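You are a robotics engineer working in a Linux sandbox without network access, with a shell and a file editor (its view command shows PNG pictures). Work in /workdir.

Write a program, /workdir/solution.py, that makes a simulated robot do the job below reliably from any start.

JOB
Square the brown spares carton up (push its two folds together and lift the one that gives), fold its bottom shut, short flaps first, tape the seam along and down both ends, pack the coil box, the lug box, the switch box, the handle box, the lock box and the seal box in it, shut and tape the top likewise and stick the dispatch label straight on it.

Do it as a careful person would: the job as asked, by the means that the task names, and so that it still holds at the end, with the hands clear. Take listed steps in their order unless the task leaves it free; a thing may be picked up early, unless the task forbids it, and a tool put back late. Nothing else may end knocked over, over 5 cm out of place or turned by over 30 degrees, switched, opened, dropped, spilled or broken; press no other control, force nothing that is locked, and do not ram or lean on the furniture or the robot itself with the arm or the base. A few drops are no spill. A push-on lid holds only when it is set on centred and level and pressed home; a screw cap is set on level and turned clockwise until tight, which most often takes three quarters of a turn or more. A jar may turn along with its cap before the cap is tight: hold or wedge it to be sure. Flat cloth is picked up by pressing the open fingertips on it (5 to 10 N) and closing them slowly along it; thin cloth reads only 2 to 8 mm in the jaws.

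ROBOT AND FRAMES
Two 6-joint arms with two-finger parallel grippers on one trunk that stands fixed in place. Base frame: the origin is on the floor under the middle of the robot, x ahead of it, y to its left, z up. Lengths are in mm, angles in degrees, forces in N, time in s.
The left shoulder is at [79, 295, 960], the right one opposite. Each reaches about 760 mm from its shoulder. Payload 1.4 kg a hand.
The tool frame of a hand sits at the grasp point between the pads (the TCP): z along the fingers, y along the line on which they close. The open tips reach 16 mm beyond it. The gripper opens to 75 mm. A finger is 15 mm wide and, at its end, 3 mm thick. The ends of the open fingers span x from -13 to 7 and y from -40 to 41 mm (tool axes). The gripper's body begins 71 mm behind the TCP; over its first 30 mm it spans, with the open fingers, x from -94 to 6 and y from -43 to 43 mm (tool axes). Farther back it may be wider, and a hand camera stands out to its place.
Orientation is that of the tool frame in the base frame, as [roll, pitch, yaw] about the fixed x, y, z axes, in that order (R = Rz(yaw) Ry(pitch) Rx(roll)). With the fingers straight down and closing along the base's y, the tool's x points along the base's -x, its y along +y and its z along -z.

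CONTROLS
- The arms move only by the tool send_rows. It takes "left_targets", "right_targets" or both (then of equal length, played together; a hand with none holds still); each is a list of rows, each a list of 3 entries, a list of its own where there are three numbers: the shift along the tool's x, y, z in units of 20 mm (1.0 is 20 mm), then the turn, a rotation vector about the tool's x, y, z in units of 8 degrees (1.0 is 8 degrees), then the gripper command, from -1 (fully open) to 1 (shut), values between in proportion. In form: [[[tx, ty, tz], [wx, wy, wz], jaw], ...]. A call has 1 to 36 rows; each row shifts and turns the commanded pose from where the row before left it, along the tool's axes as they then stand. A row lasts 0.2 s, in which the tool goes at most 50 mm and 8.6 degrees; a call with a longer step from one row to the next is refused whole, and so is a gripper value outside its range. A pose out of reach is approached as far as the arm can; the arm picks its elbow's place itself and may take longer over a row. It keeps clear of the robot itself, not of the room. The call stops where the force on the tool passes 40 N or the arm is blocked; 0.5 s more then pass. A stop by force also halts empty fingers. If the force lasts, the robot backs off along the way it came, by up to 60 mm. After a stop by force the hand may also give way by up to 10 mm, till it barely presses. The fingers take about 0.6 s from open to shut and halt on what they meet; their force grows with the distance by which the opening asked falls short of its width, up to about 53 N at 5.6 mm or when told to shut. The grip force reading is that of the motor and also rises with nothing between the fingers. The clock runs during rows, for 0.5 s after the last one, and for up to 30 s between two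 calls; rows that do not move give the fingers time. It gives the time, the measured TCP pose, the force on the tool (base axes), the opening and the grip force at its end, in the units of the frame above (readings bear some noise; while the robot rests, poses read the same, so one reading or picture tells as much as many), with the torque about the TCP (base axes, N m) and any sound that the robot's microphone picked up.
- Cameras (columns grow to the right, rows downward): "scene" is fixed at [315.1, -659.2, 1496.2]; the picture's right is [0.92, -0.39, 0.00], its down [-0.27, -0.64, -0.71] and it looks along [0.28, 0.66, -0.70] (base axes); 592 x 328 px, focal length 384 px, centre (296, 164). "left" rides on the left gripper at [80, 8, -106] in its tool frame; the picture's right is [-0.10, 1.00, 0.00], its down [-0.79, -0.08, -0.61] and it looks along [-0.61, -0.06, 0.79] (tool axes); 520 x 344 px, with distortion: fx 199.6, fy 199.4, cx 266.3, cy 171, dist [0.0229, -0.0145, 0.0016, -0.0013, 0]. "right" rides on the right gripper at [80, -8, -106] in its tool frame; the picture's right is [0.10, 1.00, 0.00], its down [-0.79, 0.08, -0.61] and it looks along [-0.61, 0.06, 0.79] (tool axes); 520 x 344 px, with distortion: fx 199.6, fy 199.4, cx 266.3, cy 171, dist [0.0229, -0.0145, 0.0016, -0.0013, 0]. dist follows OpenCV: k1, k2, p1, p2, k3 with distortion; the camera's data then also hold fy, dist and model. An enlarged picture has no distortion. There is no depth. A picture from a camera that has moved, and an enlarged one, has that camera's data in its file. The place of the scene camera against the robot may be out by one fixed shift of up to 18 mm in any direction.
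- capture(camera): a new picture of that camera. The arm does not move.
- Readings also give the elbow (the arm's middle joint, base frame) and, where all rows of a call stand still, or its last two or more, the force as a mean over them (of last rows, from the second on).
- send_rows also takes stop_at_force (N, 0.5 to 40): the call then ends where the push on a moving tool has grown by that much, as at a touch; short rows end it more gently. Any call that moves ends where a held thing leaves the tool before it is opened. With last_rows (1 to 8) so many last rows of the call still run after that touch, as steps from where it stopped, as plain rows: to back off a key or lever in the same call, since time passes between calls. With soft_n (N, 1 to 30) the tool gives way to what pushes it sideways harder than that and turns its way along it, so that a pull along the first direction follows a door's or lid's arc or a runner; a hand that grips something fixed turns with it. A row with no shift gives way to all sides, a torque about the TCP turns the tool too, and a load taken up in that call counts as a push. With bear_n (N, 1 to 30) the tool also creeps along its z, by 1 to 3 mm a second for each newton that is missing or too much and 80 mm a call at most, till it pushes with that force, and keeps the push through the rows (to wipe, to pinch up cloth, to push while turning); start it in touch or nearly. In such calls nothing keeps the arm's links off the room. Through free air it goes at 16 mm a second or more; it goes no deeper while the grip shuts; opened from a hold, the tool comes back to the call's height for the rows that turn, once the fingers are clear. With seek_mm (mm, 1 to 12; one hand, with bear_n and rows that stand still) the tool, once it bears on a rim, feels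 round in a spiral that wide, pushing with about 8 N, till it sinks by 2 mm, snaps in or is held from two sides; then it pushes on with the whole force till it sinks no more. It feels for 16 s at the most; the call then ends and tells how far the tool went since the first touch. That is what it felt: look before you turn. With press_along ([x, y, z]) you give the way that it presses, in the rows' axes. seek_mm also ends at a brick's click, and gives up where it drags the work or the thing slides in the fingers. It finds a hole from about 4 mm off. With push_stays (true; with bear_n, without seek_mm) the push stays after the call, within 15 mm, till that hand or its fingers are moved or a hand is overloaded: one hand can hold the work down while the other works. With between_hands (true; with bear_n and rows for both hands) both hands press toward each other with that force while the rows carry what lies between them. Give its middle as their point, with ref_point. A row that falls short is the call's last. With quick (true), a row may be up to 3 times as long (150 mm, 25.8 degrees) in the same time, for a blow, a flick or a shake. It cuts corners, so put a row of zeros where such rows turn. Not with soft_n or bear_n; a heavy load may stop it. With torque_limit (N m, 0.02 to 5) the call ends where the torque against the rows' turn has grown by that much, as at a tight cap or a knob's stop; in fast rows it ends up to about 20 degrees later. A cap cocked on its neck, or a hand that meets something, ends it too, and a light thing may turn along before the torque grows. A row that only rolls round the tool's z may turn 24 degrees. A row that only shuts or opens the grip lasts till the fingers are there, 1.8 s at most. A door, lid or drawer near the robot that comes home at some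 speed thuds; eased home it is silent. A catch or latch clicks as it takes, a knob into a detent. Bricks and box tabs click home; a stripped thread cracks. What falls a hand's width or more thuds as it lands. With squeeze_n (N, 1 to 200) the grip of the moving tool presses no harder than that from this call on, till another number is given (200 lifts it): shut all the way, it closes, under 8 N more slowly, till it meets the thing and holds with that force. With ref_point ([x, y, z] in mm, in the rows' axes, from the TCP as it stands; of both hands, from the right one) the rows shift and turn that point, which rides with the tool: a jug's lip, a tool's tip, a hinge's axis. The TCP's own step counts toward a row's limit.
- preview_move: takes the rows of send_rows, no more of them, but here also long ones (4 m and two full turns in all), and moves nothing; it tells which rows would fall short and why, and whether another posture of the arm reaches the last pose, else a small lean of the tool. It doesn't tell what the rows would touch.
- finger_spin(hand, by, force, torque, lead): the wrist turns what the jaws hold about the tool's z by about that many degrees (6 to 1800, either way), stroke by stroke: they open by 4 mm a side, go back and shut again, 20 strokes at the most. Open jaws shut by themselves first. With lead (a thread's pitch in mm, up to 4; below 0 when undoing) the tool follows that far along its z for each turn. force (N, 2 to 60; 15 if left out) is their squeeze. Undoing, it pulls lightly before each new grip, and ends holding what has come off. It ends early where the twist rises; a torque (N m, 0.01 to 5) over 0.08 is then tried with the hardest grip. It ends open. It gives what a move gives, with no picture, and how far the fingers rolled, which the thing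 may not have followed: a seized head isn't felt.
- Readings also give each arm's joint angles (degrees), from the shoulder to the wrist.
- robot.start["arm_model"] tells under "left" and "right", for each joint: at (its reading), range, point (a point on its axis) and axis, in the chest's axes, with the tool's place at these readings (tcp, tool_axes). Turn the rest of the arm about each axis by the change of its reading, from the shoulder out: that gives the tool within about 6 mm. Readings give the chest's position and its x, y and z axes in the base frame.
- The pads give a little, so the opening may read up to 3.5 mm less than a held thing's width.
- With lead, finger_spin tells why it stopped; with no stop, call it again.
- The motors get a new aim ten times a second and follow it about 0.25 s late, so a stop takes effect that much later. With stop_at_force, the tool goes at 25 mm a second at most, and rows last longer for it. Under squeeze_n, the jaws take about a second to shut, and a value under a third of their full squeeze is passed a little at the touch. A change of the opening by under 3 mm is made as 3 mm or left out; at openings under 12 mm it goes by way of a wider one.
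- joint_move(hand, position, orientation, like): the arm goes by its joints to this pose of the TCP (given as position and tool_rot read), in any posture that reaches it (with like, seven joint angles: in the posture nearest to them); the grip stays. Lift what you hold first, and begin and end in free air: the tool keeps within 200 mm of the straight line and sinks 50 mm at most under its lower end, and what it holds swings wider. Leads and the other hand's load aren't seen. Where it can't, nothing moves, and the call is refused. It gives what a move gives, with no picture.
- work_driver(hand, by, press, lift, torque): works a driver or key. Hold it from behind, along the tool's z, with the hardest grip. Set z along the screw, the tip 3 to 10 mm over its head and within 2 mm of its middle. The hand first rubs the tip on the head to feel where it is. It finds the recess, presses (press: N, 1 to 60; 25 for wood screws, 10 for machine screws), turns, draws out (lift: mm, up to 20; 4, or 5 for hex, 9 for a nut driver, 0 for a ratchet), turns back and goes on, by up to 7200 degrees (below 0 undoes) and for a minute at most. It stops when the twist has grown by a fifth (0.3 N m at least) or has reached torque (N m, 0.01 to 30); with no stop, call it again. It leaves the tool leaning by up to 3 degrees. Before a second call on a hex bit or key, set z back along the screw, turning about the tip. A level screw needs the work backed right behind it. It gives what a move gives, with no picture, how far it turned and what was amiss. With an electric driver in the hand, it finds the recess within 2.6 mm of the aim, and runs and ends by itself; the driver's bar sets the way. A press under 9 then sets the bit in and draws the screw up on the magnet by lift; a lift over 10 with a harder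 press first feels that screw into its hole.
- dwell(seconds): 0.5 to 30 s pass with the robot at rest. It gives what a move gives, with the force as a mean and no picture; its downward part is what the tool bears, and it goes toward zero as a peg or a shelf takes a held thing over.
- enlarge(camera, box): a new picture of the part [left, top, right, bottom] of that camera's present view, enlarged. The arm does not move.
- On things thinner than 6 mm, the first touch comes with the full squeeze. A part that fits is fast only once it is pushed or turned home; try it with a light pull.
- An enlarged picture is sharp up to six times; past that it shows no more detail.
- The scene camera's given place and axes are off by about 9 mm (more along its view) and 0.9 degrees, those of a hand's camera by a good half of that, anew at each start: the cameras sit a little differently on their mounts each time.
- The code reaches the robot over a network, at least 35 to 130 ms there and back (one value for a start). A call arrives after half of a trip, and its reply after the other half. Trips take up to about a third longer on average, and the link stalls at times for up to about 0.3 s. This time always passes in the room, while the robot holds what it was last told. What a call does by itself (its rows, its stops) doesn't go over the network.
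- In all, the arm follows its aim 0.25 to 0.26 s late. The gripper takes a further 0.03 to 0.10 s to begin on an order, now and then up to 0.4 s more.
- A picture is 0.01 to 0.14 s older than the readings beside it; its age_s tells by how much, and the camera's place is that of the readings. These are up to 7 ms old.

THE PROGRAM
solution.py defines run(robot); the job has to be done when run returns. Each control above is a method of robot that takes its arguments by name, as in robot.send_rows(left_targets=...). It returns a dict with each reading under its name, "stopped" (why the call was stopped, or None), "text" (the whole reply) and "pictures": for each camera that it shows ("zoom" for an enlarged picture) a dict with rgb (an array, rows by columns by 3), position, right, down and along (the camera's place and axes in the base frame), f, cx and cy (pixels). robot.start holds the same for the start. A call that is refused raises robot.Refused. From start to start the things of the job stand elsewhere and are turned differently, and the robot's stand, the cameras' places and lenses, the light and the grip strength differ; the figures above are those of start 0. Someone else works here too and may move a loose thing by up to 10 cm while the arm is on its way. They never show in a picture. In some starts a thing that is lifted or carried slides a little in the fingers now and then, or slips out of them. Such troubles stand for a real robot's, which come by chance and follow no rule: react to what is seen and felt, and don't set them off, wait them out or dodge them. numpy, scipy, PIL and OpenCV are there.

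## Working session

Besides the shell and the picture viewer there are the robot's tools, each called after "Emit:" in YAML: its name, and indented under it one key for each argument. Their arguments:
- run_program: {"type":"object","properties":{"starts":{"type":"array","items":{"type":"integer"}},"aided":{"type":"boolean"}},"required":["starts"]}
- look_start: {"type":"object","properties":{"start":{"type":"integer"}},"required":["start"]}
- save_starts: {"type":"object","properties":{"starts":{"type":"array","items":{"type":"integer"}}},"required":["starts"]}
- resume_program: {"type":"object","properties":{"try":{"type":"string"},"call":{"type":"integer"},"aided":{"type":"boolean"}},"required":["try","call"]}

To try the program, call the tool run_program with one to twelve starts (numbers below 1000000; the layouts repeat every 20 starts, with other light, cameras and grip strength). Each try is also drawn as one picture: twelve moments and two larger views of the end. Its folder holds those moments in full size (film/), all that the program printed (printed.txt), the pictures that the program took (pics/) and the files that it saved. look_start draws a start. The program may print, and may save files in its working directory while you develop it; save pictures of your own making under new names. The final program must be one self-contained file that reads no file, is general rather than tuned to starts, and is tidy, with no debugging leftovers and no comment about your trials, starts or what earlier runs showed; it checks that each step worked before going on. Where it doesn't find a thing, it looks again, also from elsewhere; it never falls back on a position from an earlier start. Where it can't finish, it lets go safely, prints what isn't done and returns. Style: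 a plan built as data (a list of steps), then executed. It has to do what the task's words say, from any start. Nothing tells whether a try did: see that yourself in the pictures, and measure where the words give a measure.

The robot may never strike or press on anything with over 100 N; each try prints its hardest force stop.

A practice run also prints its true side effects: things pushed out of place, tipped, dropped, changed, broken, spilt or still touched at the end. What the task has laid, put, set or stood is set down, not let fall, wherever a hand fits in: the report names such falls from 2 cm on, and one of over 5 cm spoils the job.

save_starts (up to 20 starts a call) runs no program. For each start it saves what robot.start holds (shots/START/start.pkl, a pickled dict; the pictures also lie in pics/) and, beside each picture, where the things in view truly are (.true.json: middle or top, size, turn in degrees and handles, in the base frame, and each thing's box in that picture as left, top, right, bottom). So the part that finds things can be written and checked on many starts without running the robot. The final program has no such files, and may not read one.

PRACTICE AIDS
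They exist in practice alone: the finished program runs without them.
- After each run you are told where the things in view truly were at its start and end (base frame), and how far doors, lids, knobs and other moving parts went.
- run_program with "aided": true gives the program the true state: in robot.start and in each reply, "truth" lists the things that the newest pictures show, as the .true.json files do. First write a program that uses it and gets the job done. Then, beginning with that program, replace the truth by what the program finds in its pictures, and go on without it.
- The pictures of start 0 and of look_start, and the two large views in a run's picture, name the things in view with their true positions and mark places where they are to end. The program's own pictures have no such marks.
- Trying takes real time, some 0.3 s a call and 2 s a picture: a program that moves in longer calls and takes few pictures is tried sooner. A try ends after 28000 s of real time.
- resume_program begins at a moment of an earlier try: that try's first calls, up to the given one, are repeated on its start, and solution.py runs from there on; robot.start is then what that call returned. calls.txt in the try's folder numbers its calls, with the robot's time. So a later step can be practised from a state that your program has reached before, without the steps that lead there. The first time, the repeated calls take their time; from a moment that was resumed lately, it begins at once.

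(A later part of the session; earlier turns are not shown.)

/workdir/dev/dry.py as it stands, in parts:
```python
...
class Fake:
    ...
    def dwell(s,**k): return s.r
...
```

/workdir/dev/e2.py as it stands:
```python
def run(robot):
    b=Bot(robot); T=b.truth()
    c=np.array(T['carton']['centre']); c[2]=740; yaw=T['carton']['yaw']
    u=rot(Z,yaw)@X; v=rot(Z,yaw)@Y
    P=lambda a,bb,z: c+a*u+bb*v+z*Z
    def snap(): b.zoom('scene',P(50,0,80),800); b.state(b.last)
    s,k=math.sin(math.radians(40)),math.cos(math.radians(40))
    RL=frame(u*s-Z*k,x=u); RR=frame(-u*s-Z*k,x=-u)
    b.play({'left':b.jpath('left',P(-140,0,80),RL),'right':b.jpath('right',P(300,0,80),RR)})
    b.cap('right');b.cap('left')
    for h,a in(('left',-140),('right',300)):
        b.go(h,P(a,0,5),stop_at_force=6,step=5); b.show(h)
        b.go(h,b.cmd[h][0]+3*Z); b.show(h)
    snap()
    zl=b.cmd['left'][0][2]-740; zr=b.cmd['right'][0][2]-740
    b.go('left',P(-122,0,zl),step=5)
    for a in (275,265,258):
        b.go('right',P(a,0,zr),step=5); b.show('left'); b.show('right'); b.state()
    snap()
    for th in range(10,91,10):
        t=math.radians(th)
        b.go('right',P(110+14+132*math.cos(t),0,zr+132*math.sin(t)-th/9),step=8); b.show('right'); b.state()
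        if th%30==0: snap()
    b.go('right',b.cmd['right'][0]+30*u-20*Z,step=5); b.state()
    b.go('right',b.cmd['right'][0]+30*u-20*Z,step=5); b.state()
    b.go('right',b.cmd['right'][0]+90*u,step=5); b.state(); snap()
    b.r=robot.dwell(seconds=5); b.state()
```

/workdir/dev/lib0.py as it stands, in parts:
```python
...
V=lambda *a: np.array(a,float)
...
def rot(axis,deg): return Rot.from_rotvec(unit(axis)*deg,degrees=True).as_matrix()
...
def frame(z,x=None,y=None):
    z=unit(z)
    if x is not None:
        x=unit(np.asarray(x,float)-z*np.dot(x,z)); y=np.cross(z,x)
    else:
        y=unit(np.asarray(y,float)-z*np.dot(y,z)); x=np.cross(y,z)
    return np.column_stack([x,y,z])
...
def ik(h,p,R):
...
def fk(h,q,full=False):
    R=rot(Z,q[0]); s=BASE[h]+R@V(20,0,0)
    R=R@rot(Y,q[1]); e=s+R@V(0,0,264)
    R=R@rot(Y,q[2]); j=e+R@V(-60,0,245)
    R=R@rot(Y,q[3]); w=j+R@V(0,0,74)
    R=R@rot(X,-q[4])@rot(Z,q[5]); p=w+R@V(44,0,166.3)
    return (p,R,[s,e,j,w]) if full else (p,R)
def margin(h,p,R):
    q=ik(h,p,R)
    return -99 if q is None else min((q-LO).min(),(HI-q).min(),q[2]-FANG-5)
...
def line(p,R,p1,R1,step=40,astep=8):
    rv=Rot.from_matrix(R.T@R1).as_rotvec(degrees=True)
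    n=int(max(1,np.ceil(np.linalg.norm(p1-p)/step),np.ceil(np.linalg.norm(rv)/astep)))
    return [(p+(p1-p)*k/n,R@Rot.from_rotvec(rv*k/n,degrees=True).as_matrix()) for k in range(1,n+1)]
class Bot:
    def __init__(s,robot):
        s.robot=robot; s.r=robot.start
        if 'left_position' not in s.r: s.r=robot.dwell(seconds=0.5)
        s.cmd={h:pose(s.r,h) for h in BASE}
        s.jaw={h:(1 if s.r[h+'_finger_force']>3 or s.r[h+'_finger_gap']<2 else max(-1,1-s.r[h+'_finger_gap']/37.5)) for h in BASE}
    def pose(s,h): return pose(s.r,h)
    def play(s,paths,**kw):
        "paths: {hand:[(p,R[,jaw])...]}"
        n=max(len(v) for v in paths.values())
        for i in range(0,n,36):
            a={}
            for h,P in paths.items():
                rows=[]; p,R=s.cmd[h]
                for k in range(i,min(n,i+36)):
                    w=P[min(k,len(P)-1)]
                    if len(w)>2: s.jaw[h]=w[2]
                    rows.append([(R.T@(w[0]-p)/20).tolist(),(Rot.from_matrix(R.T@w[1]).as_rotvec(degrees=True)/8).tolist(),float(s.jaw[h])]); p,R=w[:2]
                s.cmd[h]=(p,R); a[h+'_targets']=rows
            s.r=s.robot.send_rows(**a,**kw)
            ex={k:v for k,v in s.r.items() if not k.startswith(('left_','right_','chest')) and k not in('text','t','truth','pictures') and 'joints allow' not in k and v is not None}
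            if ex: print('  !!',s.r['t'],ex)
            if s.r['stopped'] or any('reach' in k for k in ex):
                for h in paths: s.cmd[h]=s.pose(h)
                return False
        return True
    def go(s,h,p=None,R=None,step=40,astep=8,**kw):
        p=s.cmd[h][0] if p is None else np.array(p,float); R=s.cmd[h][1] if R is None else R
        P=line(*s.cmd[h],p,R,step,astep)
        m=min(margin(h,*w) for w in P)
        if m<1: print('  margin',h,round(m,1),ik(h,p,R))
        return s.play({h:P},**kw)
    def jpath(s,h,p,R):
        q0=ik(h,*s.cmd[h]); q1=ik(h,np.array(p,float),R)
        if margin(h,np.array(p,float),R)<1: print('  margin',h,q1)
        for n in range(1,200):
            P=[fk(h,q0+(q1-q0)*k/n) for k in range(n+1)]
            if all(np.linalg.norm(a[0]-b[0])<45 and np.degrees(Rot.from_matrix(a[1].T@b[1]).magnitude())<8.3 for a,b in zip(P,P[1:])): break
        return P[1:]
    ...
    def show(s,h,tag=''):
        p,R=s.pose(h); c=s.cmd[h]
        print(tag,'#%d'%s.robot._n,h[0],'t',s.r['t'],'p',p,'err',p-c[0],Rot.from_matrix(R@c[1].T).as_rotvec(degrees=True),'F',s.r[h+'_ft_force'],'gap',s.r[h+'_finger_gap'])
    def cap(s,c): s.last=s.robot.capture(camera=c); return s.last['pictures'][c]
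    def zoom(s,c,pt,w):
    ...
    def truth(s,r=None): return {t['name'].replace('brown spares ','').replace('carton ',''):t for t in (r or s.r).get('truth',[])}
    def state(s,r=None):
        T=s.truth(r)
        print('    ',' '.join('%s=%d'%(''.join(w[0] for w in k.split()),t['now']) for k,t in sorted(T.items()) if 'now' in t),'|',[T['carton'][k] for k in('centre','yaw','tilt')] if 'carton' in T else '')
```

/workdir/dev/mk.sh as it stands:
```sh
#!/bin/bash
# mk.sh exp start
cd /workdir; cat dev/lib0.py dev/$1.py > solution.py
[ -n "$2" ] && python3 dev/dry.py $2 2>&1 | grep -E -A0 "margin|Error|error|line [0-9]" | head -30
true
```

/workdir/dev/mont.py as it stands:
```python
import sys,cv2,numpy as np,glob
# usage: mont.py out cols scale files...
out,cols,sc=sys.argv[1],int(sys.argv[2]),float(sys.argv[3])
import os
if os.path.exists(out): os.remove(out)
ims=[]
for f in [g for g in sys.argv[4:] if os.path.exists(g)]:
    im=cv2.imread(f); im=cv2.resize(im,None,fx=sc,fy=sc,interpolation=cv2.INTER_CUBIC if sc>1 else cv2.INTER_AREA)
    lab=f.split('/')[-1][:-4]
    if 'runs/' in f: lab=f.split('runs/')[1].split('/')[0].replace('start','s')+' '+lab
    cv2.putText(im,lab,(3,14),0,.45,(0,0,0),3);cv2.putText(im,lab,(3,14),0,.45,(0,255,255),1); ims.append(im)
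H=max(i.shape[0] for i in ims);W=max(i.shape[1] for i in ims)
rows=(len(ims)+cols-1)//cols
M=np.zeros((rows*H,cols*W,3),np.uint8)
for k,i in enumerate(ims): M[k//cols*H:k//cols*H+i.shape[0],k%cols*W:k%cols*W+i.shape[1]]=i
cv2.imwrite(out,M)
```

Emit:
run_program:
  starts: [7]
  aided: true

```text
start 7: the program ran to its end; ended at 40 s after 30 calls; force stops 0; side effects: none; picture: runs/006_start7/film.png
truly, at the start (base frame, mm): brown spares carton middle [430.0, -90.0, 742.0], turned -90.0 degrees; coil box middle [488.0, 293.0, 759.0], turned -1.0 degrees; brown spares carton inside top [385.0, -90.0, 818.0], turned -90.0 degrees; lug box middle [342.0, 326.0, 757.0], turned 164.0 degrees; switch box middle [434.0, 60.0, 755.0], turned 12.0 degrees; handle box middle [275.0, 266.0, 754.0], turned -1.0 degrees; lock box middle [288.0, 160.0, 753.0], turned 34.0 degrees; seal box middle [414.0, 139.0, 752.0], turned 17.0 degrees; dispatch label middle [590.0, 130.0, 815.0], turned -90.0 degrees; brown spares carton front bottom flap middle [341.0, -90.0, 742.0], turned to 0.0 degrees (shut 90.0, open 0.0); brown spares carton left bottom flap middle [345.0, -55.0, 748.0], turned to 0.0 degrees (shut 90.0, open 0.0); brown spares carton back bottom flap middle [341.0, -240.0, 751.0], turned to 0.0 degrees (shut 90.0, open 0.0); brown spares carton left wall middle [430.0, -55.0, 748.0], turned to 2.0 degrees (shut 90.0, open 0.0); brown spares carton back wall middle [430.0, -240.0, 751.0], turned to 178.0 degrees (shut 90.0, open 0.0); brown spares carton left top flap middle [515.0, -55.0, 748.0], turned to 0.0 degrees (shut 90.0, open 0.0); brown spares carton front top flap middle [519.0, -90.0, 742.0], turned to 0.0 degrees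 (shut 90.0, open 0.0)
truly, at the end (base frame, mm): brown spares carton middle [430.0, -90.0, 742.0], turned -90.0 degrees; coil box middle [488.0, 293.0, 759.0], turned -1.0 degrees; lug box middle [342.0, 326.0, 757.0], turned 164.0 degrees; switch box middle [528.0, 64.0, 755.0], turned 12.0 degrees; handle box middle [275.0, 266.0, 754.0], turned -1.0 degrees; lock box middle [288.0, 160.0, 753.0], turned 34.0 degrees; seal box middle [412.0, 138.0, 752.0], turned 17.0 degrees; dispatch label middle [590.0, 130.0, 815.0], turned -90.0 degrees; brown spares carton left wall middle [430.0, -55.0, 748.0], turned to 2.0 degrees (shut 90.0, open 0.0); brown spares carton left bottom flap middle [345.0, -55.0, 748.0], turned to 0.0 degrees (shut 90.0, open 0.0); brown spares carton left top flap middle [515.0, -55.0, 748.0], turned to 0.0 degrees (shut 90.0, open 0.0); brown spares carton front bottom flap middle [341.0, -90.0, 742.0], turned to 0.0 degrees (shut 90.0, open 0.0); brown spares carton front top flap middle [519.0, -90.0, 742.0], turned to 0.0 degrees (shut 90.0, open 0.0); brown spares carton right wall middle [430.0, -275.0, 744.0], turned to 2.0 degrees (shut 90.0, open 0.0); brown spares carton back wall middle [430.0, -240.0, 751.0], turned to 178.0 degrees (shut 90.0, open 0.0); brown spares carton back top flap middle [519.0, -240.0, 751.0], turned to 0.0 degrees (shut 90.0, open 0.0)
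truly, parts that move: brown spares carton front bottom flap turns from 90 (shut) to 0 (open) degrees: 0 at the start, 0 to 0 on the way, 0 at the end; brown spares carton left bottom flap turns from 90 (shut) to 0 (open) degrees: 0 at the start, 0 to 0 on the way, 0 at the end; brown spares carton back bottom flap turns from 90 (shut) to 0 (open) degrees: 0 at the start, 0 to 0 on the way, 0 at the end; brown spares carton left wall turns from 90 (shut) to 0 (open) degrees: 2 at the start, 2 to 2 on the way, 2 at the end; brown spares carton back wall turns from 90 (shut) to 0 (open) degrees: 178 at the start, 178 to 178 on the way, 178 at the end; brown spares carton left top flap turns from 90 (shut) to 0 (open) degrees: 0 at the start, 0 to 0 on the way, 0 at the end; brown spares carton front top flap turns from 90 (shut) to 0 (open) degrees: 0 at the start, 0 to 0 on the way, 0 at the end; brown spares carton right wall turns from 90 (shut) to 0 (open) degrees: 2 at the start, 2 to 2 on the way, 2 at the end
178 lbf=0 ltf=0 lw=2 rbf=0 rtf=0 rw=2 | [[430.0, -90.0, 742.0], -90.0, 0]
     bw=178 lbf=0 ltf=0 lw=2 rbf=0 rtf=0 rw=2 | [[430.0, -90.0, 742.0], -90.0, 0]
 #15 r t 16.4 p [ 429.3 -345.9  833.3] err [-0.7 -1.9 -4.7] [-0.3  0.1 -0. ] F [-0.1, 0.1, -0.9] gap 75.1
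     bw=178 lbf=0 ltf=0 lw=2 rbf=0 rtf=0 rw=2 | [[430.0, -90.0, 742.0], -90.0, 0]
 #16 r t 17.6 p [ 429.2 -339.9  854.2] err [-0.8 -1.9 -4.9] [-0.3 -0.  -0. ] F [1.0, -1.0, -1.3] gap 75.1
     bw=178 fbf=0 lbf=0 ltf=0 lw=2 rbf=0 rw=2 | [[430.0, -90.0, 742.0], -90.0, 0]
 #17 r t 18.7 p [ 428.7 -329.2  872.5] err [-1.3 -0.9 -6.4] [-0.2  0.2 -0. ] F [0.4, -1.2, 0.0] gap 75.1
     bw=178 fbf=0 ftf=0 lbf=0 ltf=0 lw=2 rw=2 | [[430.0, -90.0, 742.0], -90.0, 0]
     bw=178 fbf=0 ftf=0 lbf=0 ltf=0 lw=2 rw=2 | [[430.0, -90.0, 742.0], -90.0, 0]
 #19 r t 19.9 p [ 429.7 -316.4  891.3] err [-0.3 -1.3 -5.3] [-0.2  0.1 -0. ] F [1.3, -1.3, -0.5] gap 75.1
     bw=178 fbf=0 ftf=0 lbf=0 ltf=0 lw=2 rw=2 | [[430.0, -90.0, 742.0], -90.0, 0]
 #20 r t 21.1 p [ 429.9 -299.6  906.8] err [-0.1 -0.8 -5. ] [-0.2  0.2  0. ] F [0.8, 0.3, 0.3] gap 75.1
     bw=178 fbf=0 ftf=0 lbf=0 ltf=0 lw=2 rw=2 | [[430.0, -90.0, 742.0], -90.0, 0]
 #21 r t 22.2 p [ 430.  -282.7  918.9] err [-0.  -2.7 -4.9] [-0.1  0.4  0. ] F [0.3, -1.1, -0.1] gap 75.1
     bw=178 fbf=0 ftf=0 lbf=0 ltf=0 lw=2 rw=2 | [[430.0, -90.0, 742.0], -90.0, 0]
     bw=178 fbf=0 ftf=0 lbf=0 ltf=0 lw=2 rw=2 | [[430.0, -90.0, 742.0], -90.0, 0]
 #23 r t 23.4 p [ 430.9 -260.2  929.3] err [ 0.9 -1.1 -3.2] [-0.1  0.3 -0. ] F [1.4, -0.8, -0.7] gap 75.1
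     bw=178 fbf=0 ftf=0 lbf=0 ltf=0 lw=2 rw=2 | [[430.0, -90.0, 742.0], -90.0, 0]
 #24 r t 24.6 p [ 432.1 -237.7  934.2] err [ 2.1 -0.8 -3.1] [-0.2  0.4  0. ] F [0.9, -0.3, -0.4] gap 75.1
     bw=178 fbf=0 ftf=0 lbf=0 ltf=0 lw=2 rw=2 | [[430.0, -90.0, 742.0], -90.0, 0]
 #25 r t 25.7 p [ 432.  -214.8  934.4] err [ 2.  -0.8 -3.8] [-0.2  0.3 -0. ] F [0.8, -0.3, 0.4] gap 75.1
     bw=178 fbf=0 ftf=0 lbf=0 ltf=0 lw=2 rw=2 | [[430.0, -90.0, 742.0], -90.0, 0]
     bw=178 fbf=0 ftf=0 lbf=0 ltf=0 lw=2 rw=2 | [[430.0, -90.0, 742.0], -90.0, 0]
     bw=178 fbf=0 ftf=0 lbf=0 ltf=0 lw=2 rw=2 | [[430.0, -90.0, 742.0], -90.0, 0]
     bw=178 fbf=0 ftf=0 lbf=0 ltf=0 lw=2 rw=2 | [[430.0, -90.0, 742.0], -90.0, 0]
     bw=178 fbf=0 ftf=0 lbf=0 ltf=0 lw=2 rw=2 | [[430.0, -90.0, 742.0], -90.0, 0]
     bw=178 fbf=0 ftf=0 lbf=0 ltf=0 lw=2 rw=2 | [[430.0, -90.0, 742.0], -90.0, 0]
     bw=178 fbf=0 ftf=0 lbf=0 ltf=0 lw=2 rw=2 | [[430.0, -90.0, 742.0], -90.0, 0]
```

```bash
cd /workdir; head -12 runs/006_start7/printed.txt
```

```text
  !! 6.8 {'stopped': "stopped in row 14 (left hand): the force on the tool changed by as much as was asked; the commanded pose now lies on the row's line, as far along as the tool got", 'stopped in row 14 (left hand)': "the force on the tool changed by as much as was asked; the commanded pose now lies on the row's line, as far along as the tool got"}
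 #5 l t 6.8 p [431.1  50.5 765.5] err [0. 0. 0.] [0. 0. 0.] F [0.5, -0.4, 0.6] gap 75.1
 #6 l t 7.5 p [430.8  50.5 765.7] err [-0.3  0.  -2.8] [-0.  -0.   0.1] F [0.7, -0.3, -0.1] gap 75.1
  !! 9.4 {'stopped': "stopped in row 7 (right hand): the force on the tool changed by as much as was asked; the commanded pose now lies on the row's line, as far along as the tool got", 'stopped in row 7 (right hand)': "the force on the tool changed by as much as was asked; the commanded pose now lies on the row's line, as far along as the tool got"}
 #7 r t 9.4 p [ 429.1 -390.5  813.2] err [0. 0. 0.] [0. 0. 0.] F [1.2, 0.6, -0.4] gap 75.1
 #8 r t 10.1 p [ 428.5 -391.3  813.2] err [-0.6 -0.8 -3. ] [-0.   0.1 -0. ] F [1.4, -0.1, 0.1] gap 75.1
     bw=178 lbf=0 ltf=0 lw=2 rbf=0 rtf=0 rw=2 | [[430.0, -90.0, 742.0], -90.0, 0]
 #11 l t 13.3 p [429.3  34.1 767.3] err [-0.7  2.1 -1.2] [-0.1 -0.2  0. ] F [-0.1, 0.2, 0.4] gap 75.1
 #11 r t 13.3 p [ 428.5 -366.   813.1] err [-1.5 -1.  -3.1] [-0.   0.5 -0. ] F [0.4, -1.0, -0.3] gap 75.1
     bw=178 lbf=0 ltf=0 lw=2 rbf=0 rtf=0 rw=2 | [[430.0, -90.0, 742.0], -90.0, 0]
 #12 l t 14.2 p [429.3  34.1 767.3] err [-0.7  2.1 -1.2] [-0.1 -0.2  0. ] F [-0.2, -0.5, 0.0] gap 75.1
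 #12 r t 14.2 p [ 429.1 -356.   813.4] err [-0.9 -1.  -2.8] [-0.   0.4  0. ] F [0.1, 0.7, -1.3] gap 75.1
```

```bash
cd /workdir; python3 - <<'E'
import re
s=open('dev/e2.py').read()
s=s.replace("""        b.go(h,P(a,0,5),stop_at_force=6,step=5); b.show(h)
        b.go(h,b.cmd[h][0]+3*Z); b.show(h)
""","""        for z in (30,20,10,0,14):
            b.go(h,P(a,0,z),step=15); b.show(h)
""").replace("RL=frame(u*s-Z*k,x=u)","RL=frame(u*.5-Z*.87,x=u)").replace("b.show('left'); b.show('right'); b.state()","b.show('right')").replace("b.show('right'); b.state()","b.show('right')")
open('dev/e2.py','w').write(s)
s=open('dev/lib0.py').read()
s=s.replace("""h[0],'t',s.r['t'],'p',p,'err',p-c[0],Rot.from_matrix(R@c[1].T).as_rotvec(degrees=True),'F',s.r[h+'_ft_force'],'gap',s.r[h+'_finger_gap'])""",
"""h[0],I(p),'e',I(p-c[0]),I(Rot.from_matrix(R@c[1].T).as_rotvec(degrees=True)),'F',I(s.r[h+'_ft_force']),'g',s.r[h+'_finger_gap'],s.st())""")
s=s[:s.index("    def state(s")]+'''    def st(s,r=None):
        T=s.truth(r)
        return ' '.join('%s=%d'%(''.join(w[0] for w in k.split()[:2]),t['now']) for k,t in sorted(T.items()) if 'now' in t and k!='back wall' and t['now']!=0)+(' c%s %d %d'%(I(T['carton']['centre']),T['carton']['yaw'],T['carton']['tilt']) if 'carton' in T else '')
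    def state(s,r=None): print('    ',s.st(r))
def I(v): return '('+','.join('%d'%round(x) for x in v)+')'
'''
s=s.replace("and 'joints allow' not in k and","and 'joints allow' not in k and 'stopped in' not in k and")
open('dev/lib0.py','w').write(s)
E
dev/mk.sh e2 7
```

```text
(no output)
```

Emit:
run_program:
  starts: [7]
  aided: true

```text
start 7: the program ran to its end; ended at 42 s after 36 calls; force stops 0; side effects: spares left is still touched; picture: runs/007_start7/film.png
truly, at the start (base frame, mm): brown spares carton middle [430.0, -90.0, 742.0], turned -90.0 degrees; coil box middle [488.0, 293.0, 759.0], turned -1.0 degrees; brown spares carton inside top [385.0, -90.0, 818.0], turned -90.0 degrees; lug box middle [342.0, 326.0, 757.0], turned 164.0 degrees; switch box middle [434.0, 60.0, 755.0], turned 12.0 degrees; handle box middle [275.0, 266.0, 754.0], turned -1.0 degrees; lock box middle [288.0, 160.0, 753.0], turned 34.0 degrees; seal box middle [414.0, 139.0, 752.0], turned 17.0 degrees; dispatch label middle [590.0, 130.0, 815.0], turned -90.0 degrees; brown spares carton front bottom flap middle [341.0, -90.0, 742.0], turned to 0.0 degrees (shut 90.0, open 0.0); brown spares carton left bottom flap middle [345.0, -55.0, 748.0], turned to 0.0 degrees (shut 90.0, open 0.0); brown spares carton back bottom flap middle [341.0, -240.0, 751.0], turned to 0.0 degrees (shut 90.0, open 0.0); brown spares carton left wall middle [430.0, -55.0, 748.0], turned to 2.0 degrees (shut 90.0, open 0.0); brown spares carton back wall middle [430.0, -240.0, 751.0], turned to 178.0 degrees (shut 90.0, open 0.0); brown spares carton left top flap middle [515.0, -55.0, 748.0], turned to 0.0 degrees (shut 90.0, open 0.0); brown spares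 carton front top flap middle [519.0, -90.0, 742.0], turned to 0.0 degrees (shut 90.0, open 0.0)
truly, at the end (base frame, mm): brown spares carton middle [430.0, -90.0, 742.0], turned -90.0 degrees; coil box middle [488.0, 293.0, 759.0], turned -1.0 degrees; brown spares carton inside top [385.0, -90.0, 818.0], turned -90.0 degrees; lug box middle [342.0, 326.0, 757.0], turned 164.0 degrees; switch box middle [434.0, 60.0, 755.0], turned 12.0 degrees; handle box middle [275.0, 266.0, 754.0], turned -1.0 degrees; lock box middle [288.0, 160.0, 753.0], turned 34.0 degrees; seal box middle [414.0, 139.0, 752.0], turned 17.0 degrees; dispatch label middle [590.0, 130.0, 815.0], turned -90.0 degrees; brown spares carton left wall middle [430.0, -55.0, 748.0], turned to 2.0 degrees (shut 90.0, open 0.0); brown spares carton left bottom flap middle [345.0, -55.0, 748.0], turned to 0.0 degrees (shut 90.0, open 0.0); brown spares carton left top flap middle [515.0, -55.0, 748.0], turned to 0.0 degrees (shut 90.0, open 0.0); brown spares carton right wall middle [430.0, -276.0, 744.0], turned to 2.0 degrees (shut 90.0, open 0.0); brown spares carton back wall middle [430.0, -240.0, 751.0], turned to 178.0 degrees (shut 90.0, open 0.0); brown spares carton front bottom flap middle [341.0, -90.0, 742.0], turned to 0.0 degrees (shut 90.0, open 0.0); brown spares carton front top flap middle [519.0, -90.0, 742.0], turned to -0.0 degrees (shut 90.0, open 0.0)
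truly, parts that move: brown spares carton front bottom flap turns from 90 (shut) to 0 (open) degrees: 0 at the start, 0 to 0 on the way, 0 at the end; brown spares carton left bottom flap turns from 90 (shut) to 0 (open) degrees: 0 at the start, 0 to 0 on the way, 0 at the end; brown spares carton back bottom flap turns from 90 (shut) to 0 (open) degrees: 0 at the start, 0 to 0 on the way, 0 at the end; brown spares carton left wall turns from 90 (shut) to 0 (open) degrees: 2 at the start, 2 to 2 on the way, 2 at the end; brown spares carton back wall turns from 90 (shut) to 0 (open) degrees: 178 at the start, 178 to 178 on the way, 178 at the end; brown spares carton left top flap turns from 90 (shut) to 0 (open) degrees: 0 at the start, 0 to 0 on the way, 0 at the end; brown spares carton front top flap turns from 90 (shut) to 0 (open) degrees: 0 at the start, 0 to 0 on the way, -0 at the end; brown spares carton right wall turns from 90 (shut) to 0 (open) degrees: 2 at the start, 2 to 2 on the way, 2 at the end
 #5 l (431,50,773) e (1,0,3) (0,0,0) F (0,0,1) g 75.1 lw=2 rw=2 c(430,-90,742) -90 0
 #6 l (431,50,762) e (1,0,2) (0,0,0) F (0,1,1) g 75.1 lw=2 rw=2 c(430,-90,742) -90 0
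 #7 l (430,50,759) e (0,0,9) (0,0,0) F (-1,1,3) g 75.1 lw=2 rw=2 c(430,-90,742) -90 0
 #8 l (430,49,758) e (0,-1,18) (-2,1,0) F (-2,5,7) g 75.1 lw=2 rw=2 c(430,-90,742) -90 0
 #9 l (430,50,759) e (0,0,5) (-2,1,0) F (1,0,1) g 75.1 lw=2 rw=2 c(430,-90,742) -90 0
 #10 r (430,-384,812) e (0,6,42) (3,0,0) F (-8,2,14) g 74.5 lw=2 rw=2 c(430,-90,742) -90 0
 #11 r (430,-385,813) e (0,5,53) (3,0,0) F (-9,2,19) g 74.2 lw=2 rw=2 c(430,-90,742) -90 0
 #12 r (430,-386,814) e (0,4,64) (4,0,0) F (-10,2,21) g 74.2 lw=2 rw=2 c(430,-90,742) -90 0
 #13 r (430,-386,815) e (0,4,75) (5,0,0) F (-12,3,25) g 74.0 lw=2 rw=2 c(430,-90,742) -90 0
 #14 r (430,-386,815) e (0,4,61) (5,0,0) F (-8,2,22) g 74.5 lw=2 rw=2 c(430,-90,742) -90 0
     lw=2 rw=2 c(430,-90,742) -90 0
 #17 r (435,-380,809) e (5,-16,55) (2,-2,-3) F (-9,-4,22) g 74.2 lw=2 rw=2 c(430,-90,742) -90 0
 #18 r (440,-376,805) e (10,-21,51) (1,-3,-3) F (-9,-5,21) g 74.5 lw=2 rw=2 c(430,-90,742) -90 0
 #19 r (444,-372,802) e (14,-24,48) (0,-4,-3) F (-9,-6,21) g 74.5 lw=2 rw=2 c(430,-90,742) -90 0
     lw=2 rw=2 c(430,-90,742) -90 0
 #21 r (444,-358,800) e (14,-14,24) (-1,-4,-1) F (-3,-4,11) g 74.8 lw=2 rw=2 c(430,-90,742) -90 0
 #22 r (432,-337,796) e (2,1,-1) (1,0,0) F (0,0,0) g 75.1 lw=2 rw=2 c(430,-90,742) -90 0
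 #23 r (432,-328,815) e (2,0,-2) (0,0,0) F (1,-1,0) g 75.1 lw=2 rw=2 c(430,-90,742) -90 0
     lw=2 rw=2 c(430,-90,742) -90 0
 #25 r (431,-317,831) e (1,-2,-4) (0,0,0) F (0,-1,-1) g 75.1 lw=2 rw=2 c(430,-90,742) -90 0
 #26 r (430,-301,846) e (0,-2,-3) (0,0,0) F (2,-1,0) g 75.1 lw=2 rw=2 c(430,-90,742) -90 0
 #27 r (429,-282,859) e (-1,-2,-2) (0,0,0) F (1,-1,0) g 75.1 lw=2 rw=2 c(430,-90,742) -90 0
     lw=2 rw=2 c(430,-90,742) -90 0
 #29 r (430,-260,867) e (0,-1,-3) (0,0,0) F (0,0,0) g 75.1 lw=2 rw=2 c(430,-90,742) -90 0
 #30 r (430,-239,872) e (0,-2,-3) (0,0,0) F (0,0,-1) g 75.1 lw=2 rw=2 c(430,-90,742) -90 0
 #31 r (430,-214,874) e (0,0,-2) (0,0,0) F (1,0,0) g 75.1 lw=2 rw=2 c(430,-90,742) -90 0
     lw=2 rw=2 c(430,-90,742) -90 0
     lw=2 rw=2 c(430,-90,742) -90 0
     lw=2 rw=2 c(430,-90,742) -90 0
     lw=2 rw=2 c(430,-90,742) -90 0
     lw=2 rw=2 c(430,-90,742) -90 0
     lw=2 rw=2 c(430,-90,742) -90 0
```

```bash
cd /workdir; python3 dev/mont.py pics/m.png 2 1 $(ls runs/007_start7/pics/*zoom.png | head -1) runs/007_start7/pics/00[2-4]_right.png
```

```text
(no output)
```

View /workdir/pics/m.png

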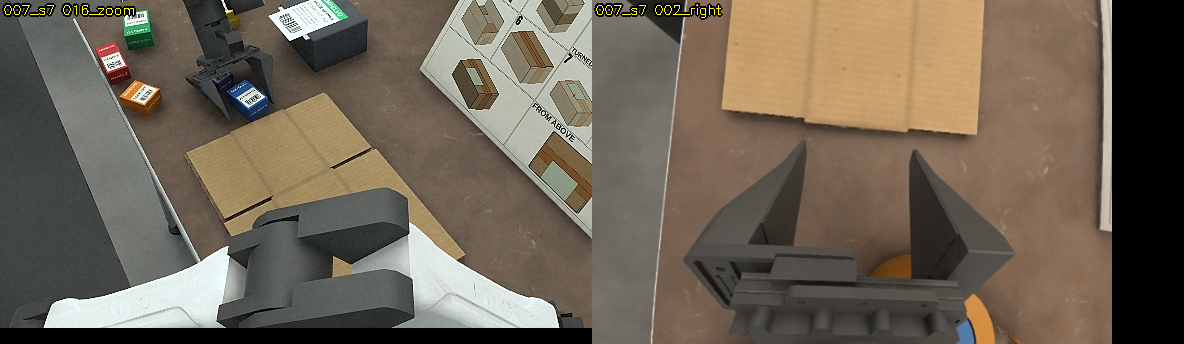

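```bash
cd /workdir; cat > dev/e2.py <<'E'
def run(robot):
    b=Bot(robot); T=b.truth()
    c=np.array(T['carton']['centre']); c[2]=740; yaw=T['carton']['yaw']
    u=rot(Z,yaw)@X; v=rot(Z,yaw)@Y
    P=lambda a,bb,z: c+a*u+bb*v+z*Z
    def snap(): b.zoom('scene',P(50,0,80),800)
    def lean(d,a): a=math.radians(a); return frame(d*math.sin(a)-Z*math.cos(a),x=d+Z*.5)
    RL=lean(u,25); RR=lean(-u,10)
    b.play({'left':b.jpath('left',P(-140,0,80),RL),'right':b.jpath('right',P(285,0,80),RR)})
    for h,a in(('left',-135),('right',285)):
        b.go(h,P(a,0,12),step=15); b.show(h)
    b.go('left',P(-118,0,10),step=5)
    for a in (268,258,248):
        b.go('right',P(a,0,14),step=5); b.show('right')
    b.cap('right')
    for th in range(10,111,10):
        t=math.radians(th)
        b.go('right',P(110+14+128*math.cos(t),0,14+128*math.sin(t)-th/9),lean(-u,10+min(th,60)*.6),step=8); b.show('right')
        if th%30==0: snap(); b.show('left')
    for k in range(4):
        b.go('right',b.cmd['right'][0]+35*u+(5*Z),step=5); b.show('right')
    snap(); b.cap('right')
    b.r=robot.dwell(seconds=5); b.state()
E
dev/mk.sh e2 7
```

```text
(no output)
```

Emit:
run_program:
  starts: [7]
  aided: true

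```text
start 7: the program ran to its end; ended at 38 s after 29 calls; force stops 0; side effects: spares right is still touched; picture: runs/008_start7/film.png
truly, at the start (base frame, mm): brown spares carton middle [430.0, -90.0, 742.0], turned -90.0 degrees; coil box middle [488.0, 293.0, 759.0], turned -1.0 degrees; brown spares carton inside top [385.0, -90.0, 818.0], turned -90.0 degrees; lug box middle [342.0, 326.0, 757.0], turned 164.0 degrees; switch box middle [434.0, 60.0, 755.0], turned 12.0 degrees; handle box middle [275.0, 266.0, 754.0], turned -1.0 degrees; lock box middle [288.0, 160.0, 753.0], turned 34.0 degrees; seal box middle [414.0, 139.0, 752.0], turned 17.0 degrees; dispatch label middle [590.0, 130.0, 815.0], turned -90.0 degrees; brown spares carton front bottom flap middle [341.0, -90.0, 742.0], turned to 0.0 degrees (shut 90.0, open 0.0); brown spares carton left bottom flap middle [345.0, -55.0, 748.0], turned to 0.0 degrees (shut 90.0, open 0.0); brown spares carton back bottom flap middle [341.0, -240.0, 751.0], turned to 0.0 degrees (shut 90.0, open 0.0); brown spares carton left wall middle [430.0, -55.0, 748.0], turned to 2.0 degrees (shut 90.0, open 0.0); brown spares carton back wall middle [430.0, -240.0, 751.0], turned to 178.0 degrees (shut 90.0, open 0.0); brown spares carton left top flap middle [515.0, -55.0, 748.0], turned to 0.0 degrees (shut 90.0, open 0.0); brown spares carton front top flap middle [519.0, -90.0, 742.0], turned to 0.0 degrees (shut 90.0, open 0.0)
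truly, at the end (base frame, mm): brown spares carton middle [430.0, -83.0, 787.0], turned -87.0 degrees; coil box middle [488.0, 293.0, 759.0], turned -1.0 degrees; brown spares carton inside top [384.0, -53.0, 857.0], turned -87.0 degrees; lug box middle [342.0, 326.0, 757.0], turned 164.0 degrees; switch box middle [436.0, 70.0, 755.0], turned 5.0 degrees; handle box middle [275.0, 266.0, 754.0], turned -1.0 degrees; lock box middle [288.0, 160.0, 753.0], turned 34.0 degrees; seal box middle [414.0, 139.0, 752.0], turned 17.0 degrees; dispatch label middle [590.0, 130.0, 815.0], turned -90.0 degrees; brown spares carton right wall middle [438.0, -251.0, 865.0], turned to 2.0 degrees (shut 90.0, open 0.0); brown spares carton left wall middle [429.0, -48.0, 778.0], turned to 2.0 degrees (shut 90.0, open 0.0); brown spares carton right bottom flap middle [353.0, -254.0, 865.0], turned to -0.0 degrees (shut 90.0, open 0.0); brown spares carton back wall middle [436.0, -216.0, 856.0], turned to 178.0 degrees (shut 90.0, open 0.0); brown spares carton left top flap middle [514.0, -44.0, 778.0], turned to 0.2 degrees (shut 90.0, open 0.0); brown spares carton right top flap middle [523.0, -247.0, 865.0], turned to -0.0 degrees (shut 90.0, open 0.0); brown spares carton left bottom flap middle [344.0, -52.0, 778.0], turned to 0.0 degrees (shut 90.0, open 0.0)
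truly, parts that move: brown spares carton front bottom flap turns from 90 (shut) to 0 (open) degrees: 0 at the start, 0 to 0 on the way, 0 at the end; brown spares carton left bottom flap turns from 90 (shut) to 0 (open) degrees: 0 at the start, 0 to 0 on the way, 0 at the end; brown spares carton back bottom flap turns from 90 (shut) to 0 (open) degrees: 0 at the start, 0 to 0 on the way, 0 at the end; brown spares carton left wall turns from 90 (shut) to 0 (open) degrees: 2 at the start, 2 to 2 on the way, 2 at the end; brown spares carton back wall turns from 90 (shut) to 0 (open) degrees: 178 at the start, 178 to 178 on the way, 178 at the end; brown spares carton left top flap turns from 90 (shut) to 0 (open) degrees: 0 at the start, -0.5 to 0.2 on the way, 0.2 at the end; brown spares carton front top flap turns from 90 (shut) to 0 (open) degrees: 0 at the start, 0 to 0.9 on the way, 0.7 at the end; brown spares carton back top flap turns from 90 (shut) to 0 (open) degrees: 0 at the start, 0 to 0 on the way, 0 at the end
 #3 l (432,47,759) e (3,2,7) (0,0,0) F (-1,3,5) g 75.1 lw=2 c(430,-90,742) -90 0
 #4 r (432,-377,756) e (2,-2,4) (0,0,0) F (-1,-1,5) g 75.1 lw=2 c(430,-90,742) -90 0
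 #6 r (434,-367,757) e (4,-9,3) (-1,-1,0) F (1,-2,2) g 75.1 lw=2 c(425,-93,742) -87 0
 #7 r (434,-360,757) e (4,-12,3) (-2,-1,0) F (0,-3,3) g 75.1 lw=2 c(426,-92,743) -88 0
 #8 r (434,-359,757) e (4,-21,3) (-3,-1,0) F (-1,-6,5) g 75.1 lw=2 c(426,-92,743) -88 0
 #10 r (434,-359,769) e (4,-19,-6) (-5,-1,0) F (-1,-4,-1) g 75.1 lw=2 c(427,-92,746) -87 2
 #11 r (434,-359,785) e (4,-25,-10) (-6,-1,0) F (-1,-5,-1) g 75.1 lw=2 c(427,-92,751) -87 4
 #12 r (438,-357,803) e (8,-32,-12) (-8,-2,0) F (1,-7,0) g 75.1 lw=2 c(428,-91,756) -87 7
 #13 l (434,30,759) e (4,2,9) (0,-1,0) F (-1,3,4) g 75.1 lw=2 c(428,-91,756) -87 7
 #14 r (438,-352,814) e (8,-40,-18) (-10,-4,1) F (0,-9,1) g 75.1 ft=0 lw=2 c(428,-88,759) -87 8
 #15 r (441,-346,826) e (11,-50,-21) (-13,-5,1) F (0,-13,2) g 75.1 ft=0 lt=0 lw=2 c(429,-84,762) -87 10
 #16 r (444,-337,836) e (14,-59,-22) (-15,-7,1) F (-1,-17,3) g 75.1 ft=0 lt=0 lw=2 c(431,-77,765) -86 12
 #17 l (436,41,759) e (6,13,9) (1,0,1) F (0,10,9) g 75.1 ft=0 lt=0 lw=2 c(431,-77,765) -86 12
 #18 r (449,-322,849) e (19,-64,-17) (-14,-8,0) F (0,-18,3) g 75.1 ft=0 lt=0 lw=2 rw=2 c(434,-69,771) -86 15
 #19 r (451,-314,860) e (21,-78,-11) (-14,-9,-2) F (-3,-28,8) g 75.1 ft=0 lt=0 lw=2 rw=2 c(434,-68,776) -86 17
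 #20 r (434,-212,876) e (4,2,4) (-2,-3,2) F (0,0,0) g 75.1 lt=0 lw=2 rw=2 c(432,-70,804) -86 35
 #21 l (435,34,759) e (5,6,9) (1,-1,0) F (0,1,2) g 75.1 lt=0 lw=2 rw=2 c(432,-70,804) -86 35
 #22 r (434,-198,871) e (4,-6,2) (0,0,-1) F (0,-3,1) g 75.1 lt=0 lw=2 c(432,-72,805) -86 35
 #23 r (443,-191,877) e (13,-21,15) (0,-3,-2) F (-1,-10,6) g 75.1 lt=0 lw=2 c(433,-70,807) -85 36
 #24 r (429,-204,867) e (-1,1,0) (0,0,0) F (0,0,-1) g 75.1 lt=0 lw=2 c(431,-73,803) -87 34
 #25 r (430,-239,872) e (0,1,0) (0,0,0) F (-1,-1,-1) g 75.1 lt=0 lw=2 c(431,-77,798) -87 31
 #26 r (430,-277,877) e (0,-1,0) (0,0,0) F (-2,0,1) g 75.1 lt=0 lw=2 c(430,-80,793) -87 28
 #27 r (430,-311,881) e (0,-1,-1) (0,0,0) F (0,0,0) g 75.1 lt=0 lw=2 c(430,-83,787) -87 24
     lt=0 lw=2 rw=2 c(430,-83,787) -87 24
```

```bash
cd /workdir; python3 dev/mont.py pics/m.png 2 1 runs/008_start7/pics/00[2-9]_right.png $(ls runs/008_start7/pics/*zoom.png | head -3) 
```

```text
(no output)
```

View /workdir/pics/m.png

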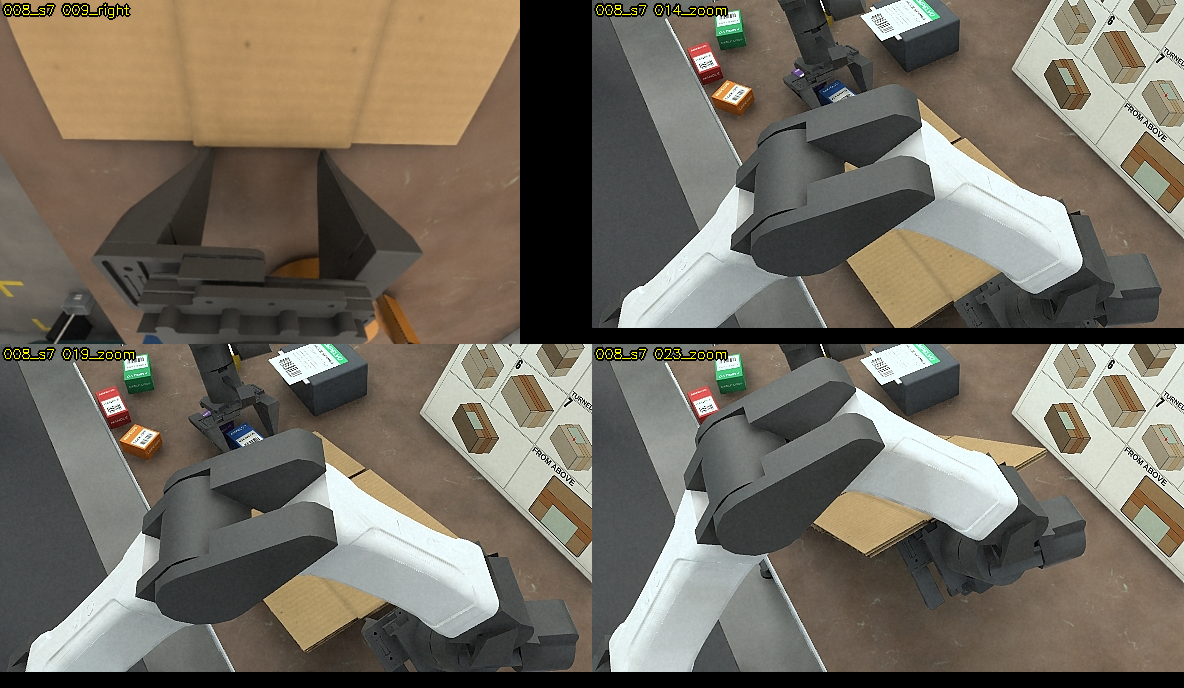

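```bash
cd /workdir; python3 - <<'E'
s=open('dev/lib0.py').read()
s=s.replace("class Bot:",'''KP=V(80,80,80,10,10,10)
def jac(h,q):
    p,R=fk(h,q); J=np.zeros((6,6))
    for i in range(6):
        d=np.zeros(6); d[i]=.01; p1,R1=fk(h,q+d); M=R1@R.T
        J[:,i]=np.r_[(p1-p)/1000,M[2,1],M[0,2],M[1,0]]/math.radians(.01)
    return J
def loaded(h,p,R,F,T=(0,0,0)):
    q=ik(h,np.array(p,float),R); return fk(h,q+np.degrees(jac(h,q).T@np.r_[F,T]/KP))
LOG=[]
class Bot:''')
s=s.replace("            ex={k:v","            LOG.append((s.robot._n,dict(s.cmd),{k:v for k,v in s.r.items() if k not in('text','pictures')})); pickle.dump(LOG,open('log.pkl','wb'))\n            ex={k:v")
s=s.replace("    def jpath(s","""    def both(s,L,R,step=40,astep=8,**kw):
        n=max(len(line(*s.cmd['left'],*L,step,astep)),len(line(*s.cmd['right'],*R,step,astep)))
        f=lambda a,c:[(a[0]+(c[0]-a[0])*k/n,a[1]@Rot.from_rotvec(Rot.from_matrix(a[1].T@c[1]).as_rotvec()*k/n).as_matrix()) for k in range(1,n+1)]
        for h,w in(('left',L),('right',R)):
            if margin(h,*w)<1: print('  margin',h,ik(h,*w))
        return s.play({'left':f(s.cmd['left'],L),'right':f(s.cmd['right'],R)},**kw)
    def jpath(s""").replace("t['now']!=0","abs(t['now'])>=1 and not(k=='right wall' and 'left wall' in T)")
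open('dev/lib0.py','w').write(s)
E
cat > dev/e2.py <<'E'
def run(robot):
    b=Bot(robot); T=b.truth()
    c=np.array(T['carton']['centre']); c[2]=740; yaw=T['carton']['yaw']
    u=rot(Z,yaw)@X; v=rot(Z,yaw)@Y
    P=lambda a,bb,z: c+a*u+bb*v+z*Z
    def snap(): b.zoom('scene',P(50,0,80),800)
    def lean(d,a): a=math.radians(a); return frame(d*math.sin(a)-Z*math.cos(a),x=d+Z*.5)
    RL=lean(u,10); RR=lean(-u,15)
    b.play({'left':b.jpath('left',P(-140,0,80),RL),'right':b.jpath('right',P(285,0,80),RR)})
    b.both((P(-135,0,14),RL),(P(285,0,14),RR),15)
    b.both((P(-118,0,14),RL),(P(268,0,14),RR),8)
    for F in (5,10,14,18,22,26,30,34):
        b.both(loaded('left',P(-118,0,17),RL,u*F-2*Z),loaded('right',P(268,0,17 if F==5 else 45),RR,-u*F),8); b.show('left',F); b.show('right')
        if b.truth()['left wall']['now']>8: break
    for th in range(40,111,10):
        t=math.radians(th)
        b.both(loaded('left',P(-118,0,17),lean(u,20),u*4-2*Z),(P(110+14+138*math.cos(t),0,14+138*math.sin(t)-th/9),lean(-u,15+min(th,60)*.5)),8); b.show('right')
    b.cap('right');snap()
    for k in range(4):
        b.go('right',b.cmd['right'][0]+35*u+(5*Z),step=5); b.show('right')
    snap(); b.cap('right')
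    b.r=robot.dwell(seconds=5); b.state()
E
dev/mk.sh e2 7
```

```text
  margin left [ -28.4   47.5   93.9   33.7   -8.8 -118.7]
--
  margin left [ -29.7   47.4   93.6   31.5  -12.  -118.7]
--
  margin left [ -31.    47.1   92.9   28.4  -15.9 -118.7]
--
  margin left [ -32.1   46.8   92.4   25.9  -19.  -118.7]
--
  margin left [ -33.1   46.5   91.9   23.4  -22.2 -118.7]
--
  margin left [ -34.2   46.2   91.3   20.9  -25.3 -118.7]
--
  margin left [ -35.3   46.    90.8   18.4  -28.5 -118.7]
--
  margin left [ -36.3   45.7   90.3   15.9  -31.6 -118.7]
--
  margin left [ -37.4   45.4   89.8   13.4  -34.7 -118.7]
```

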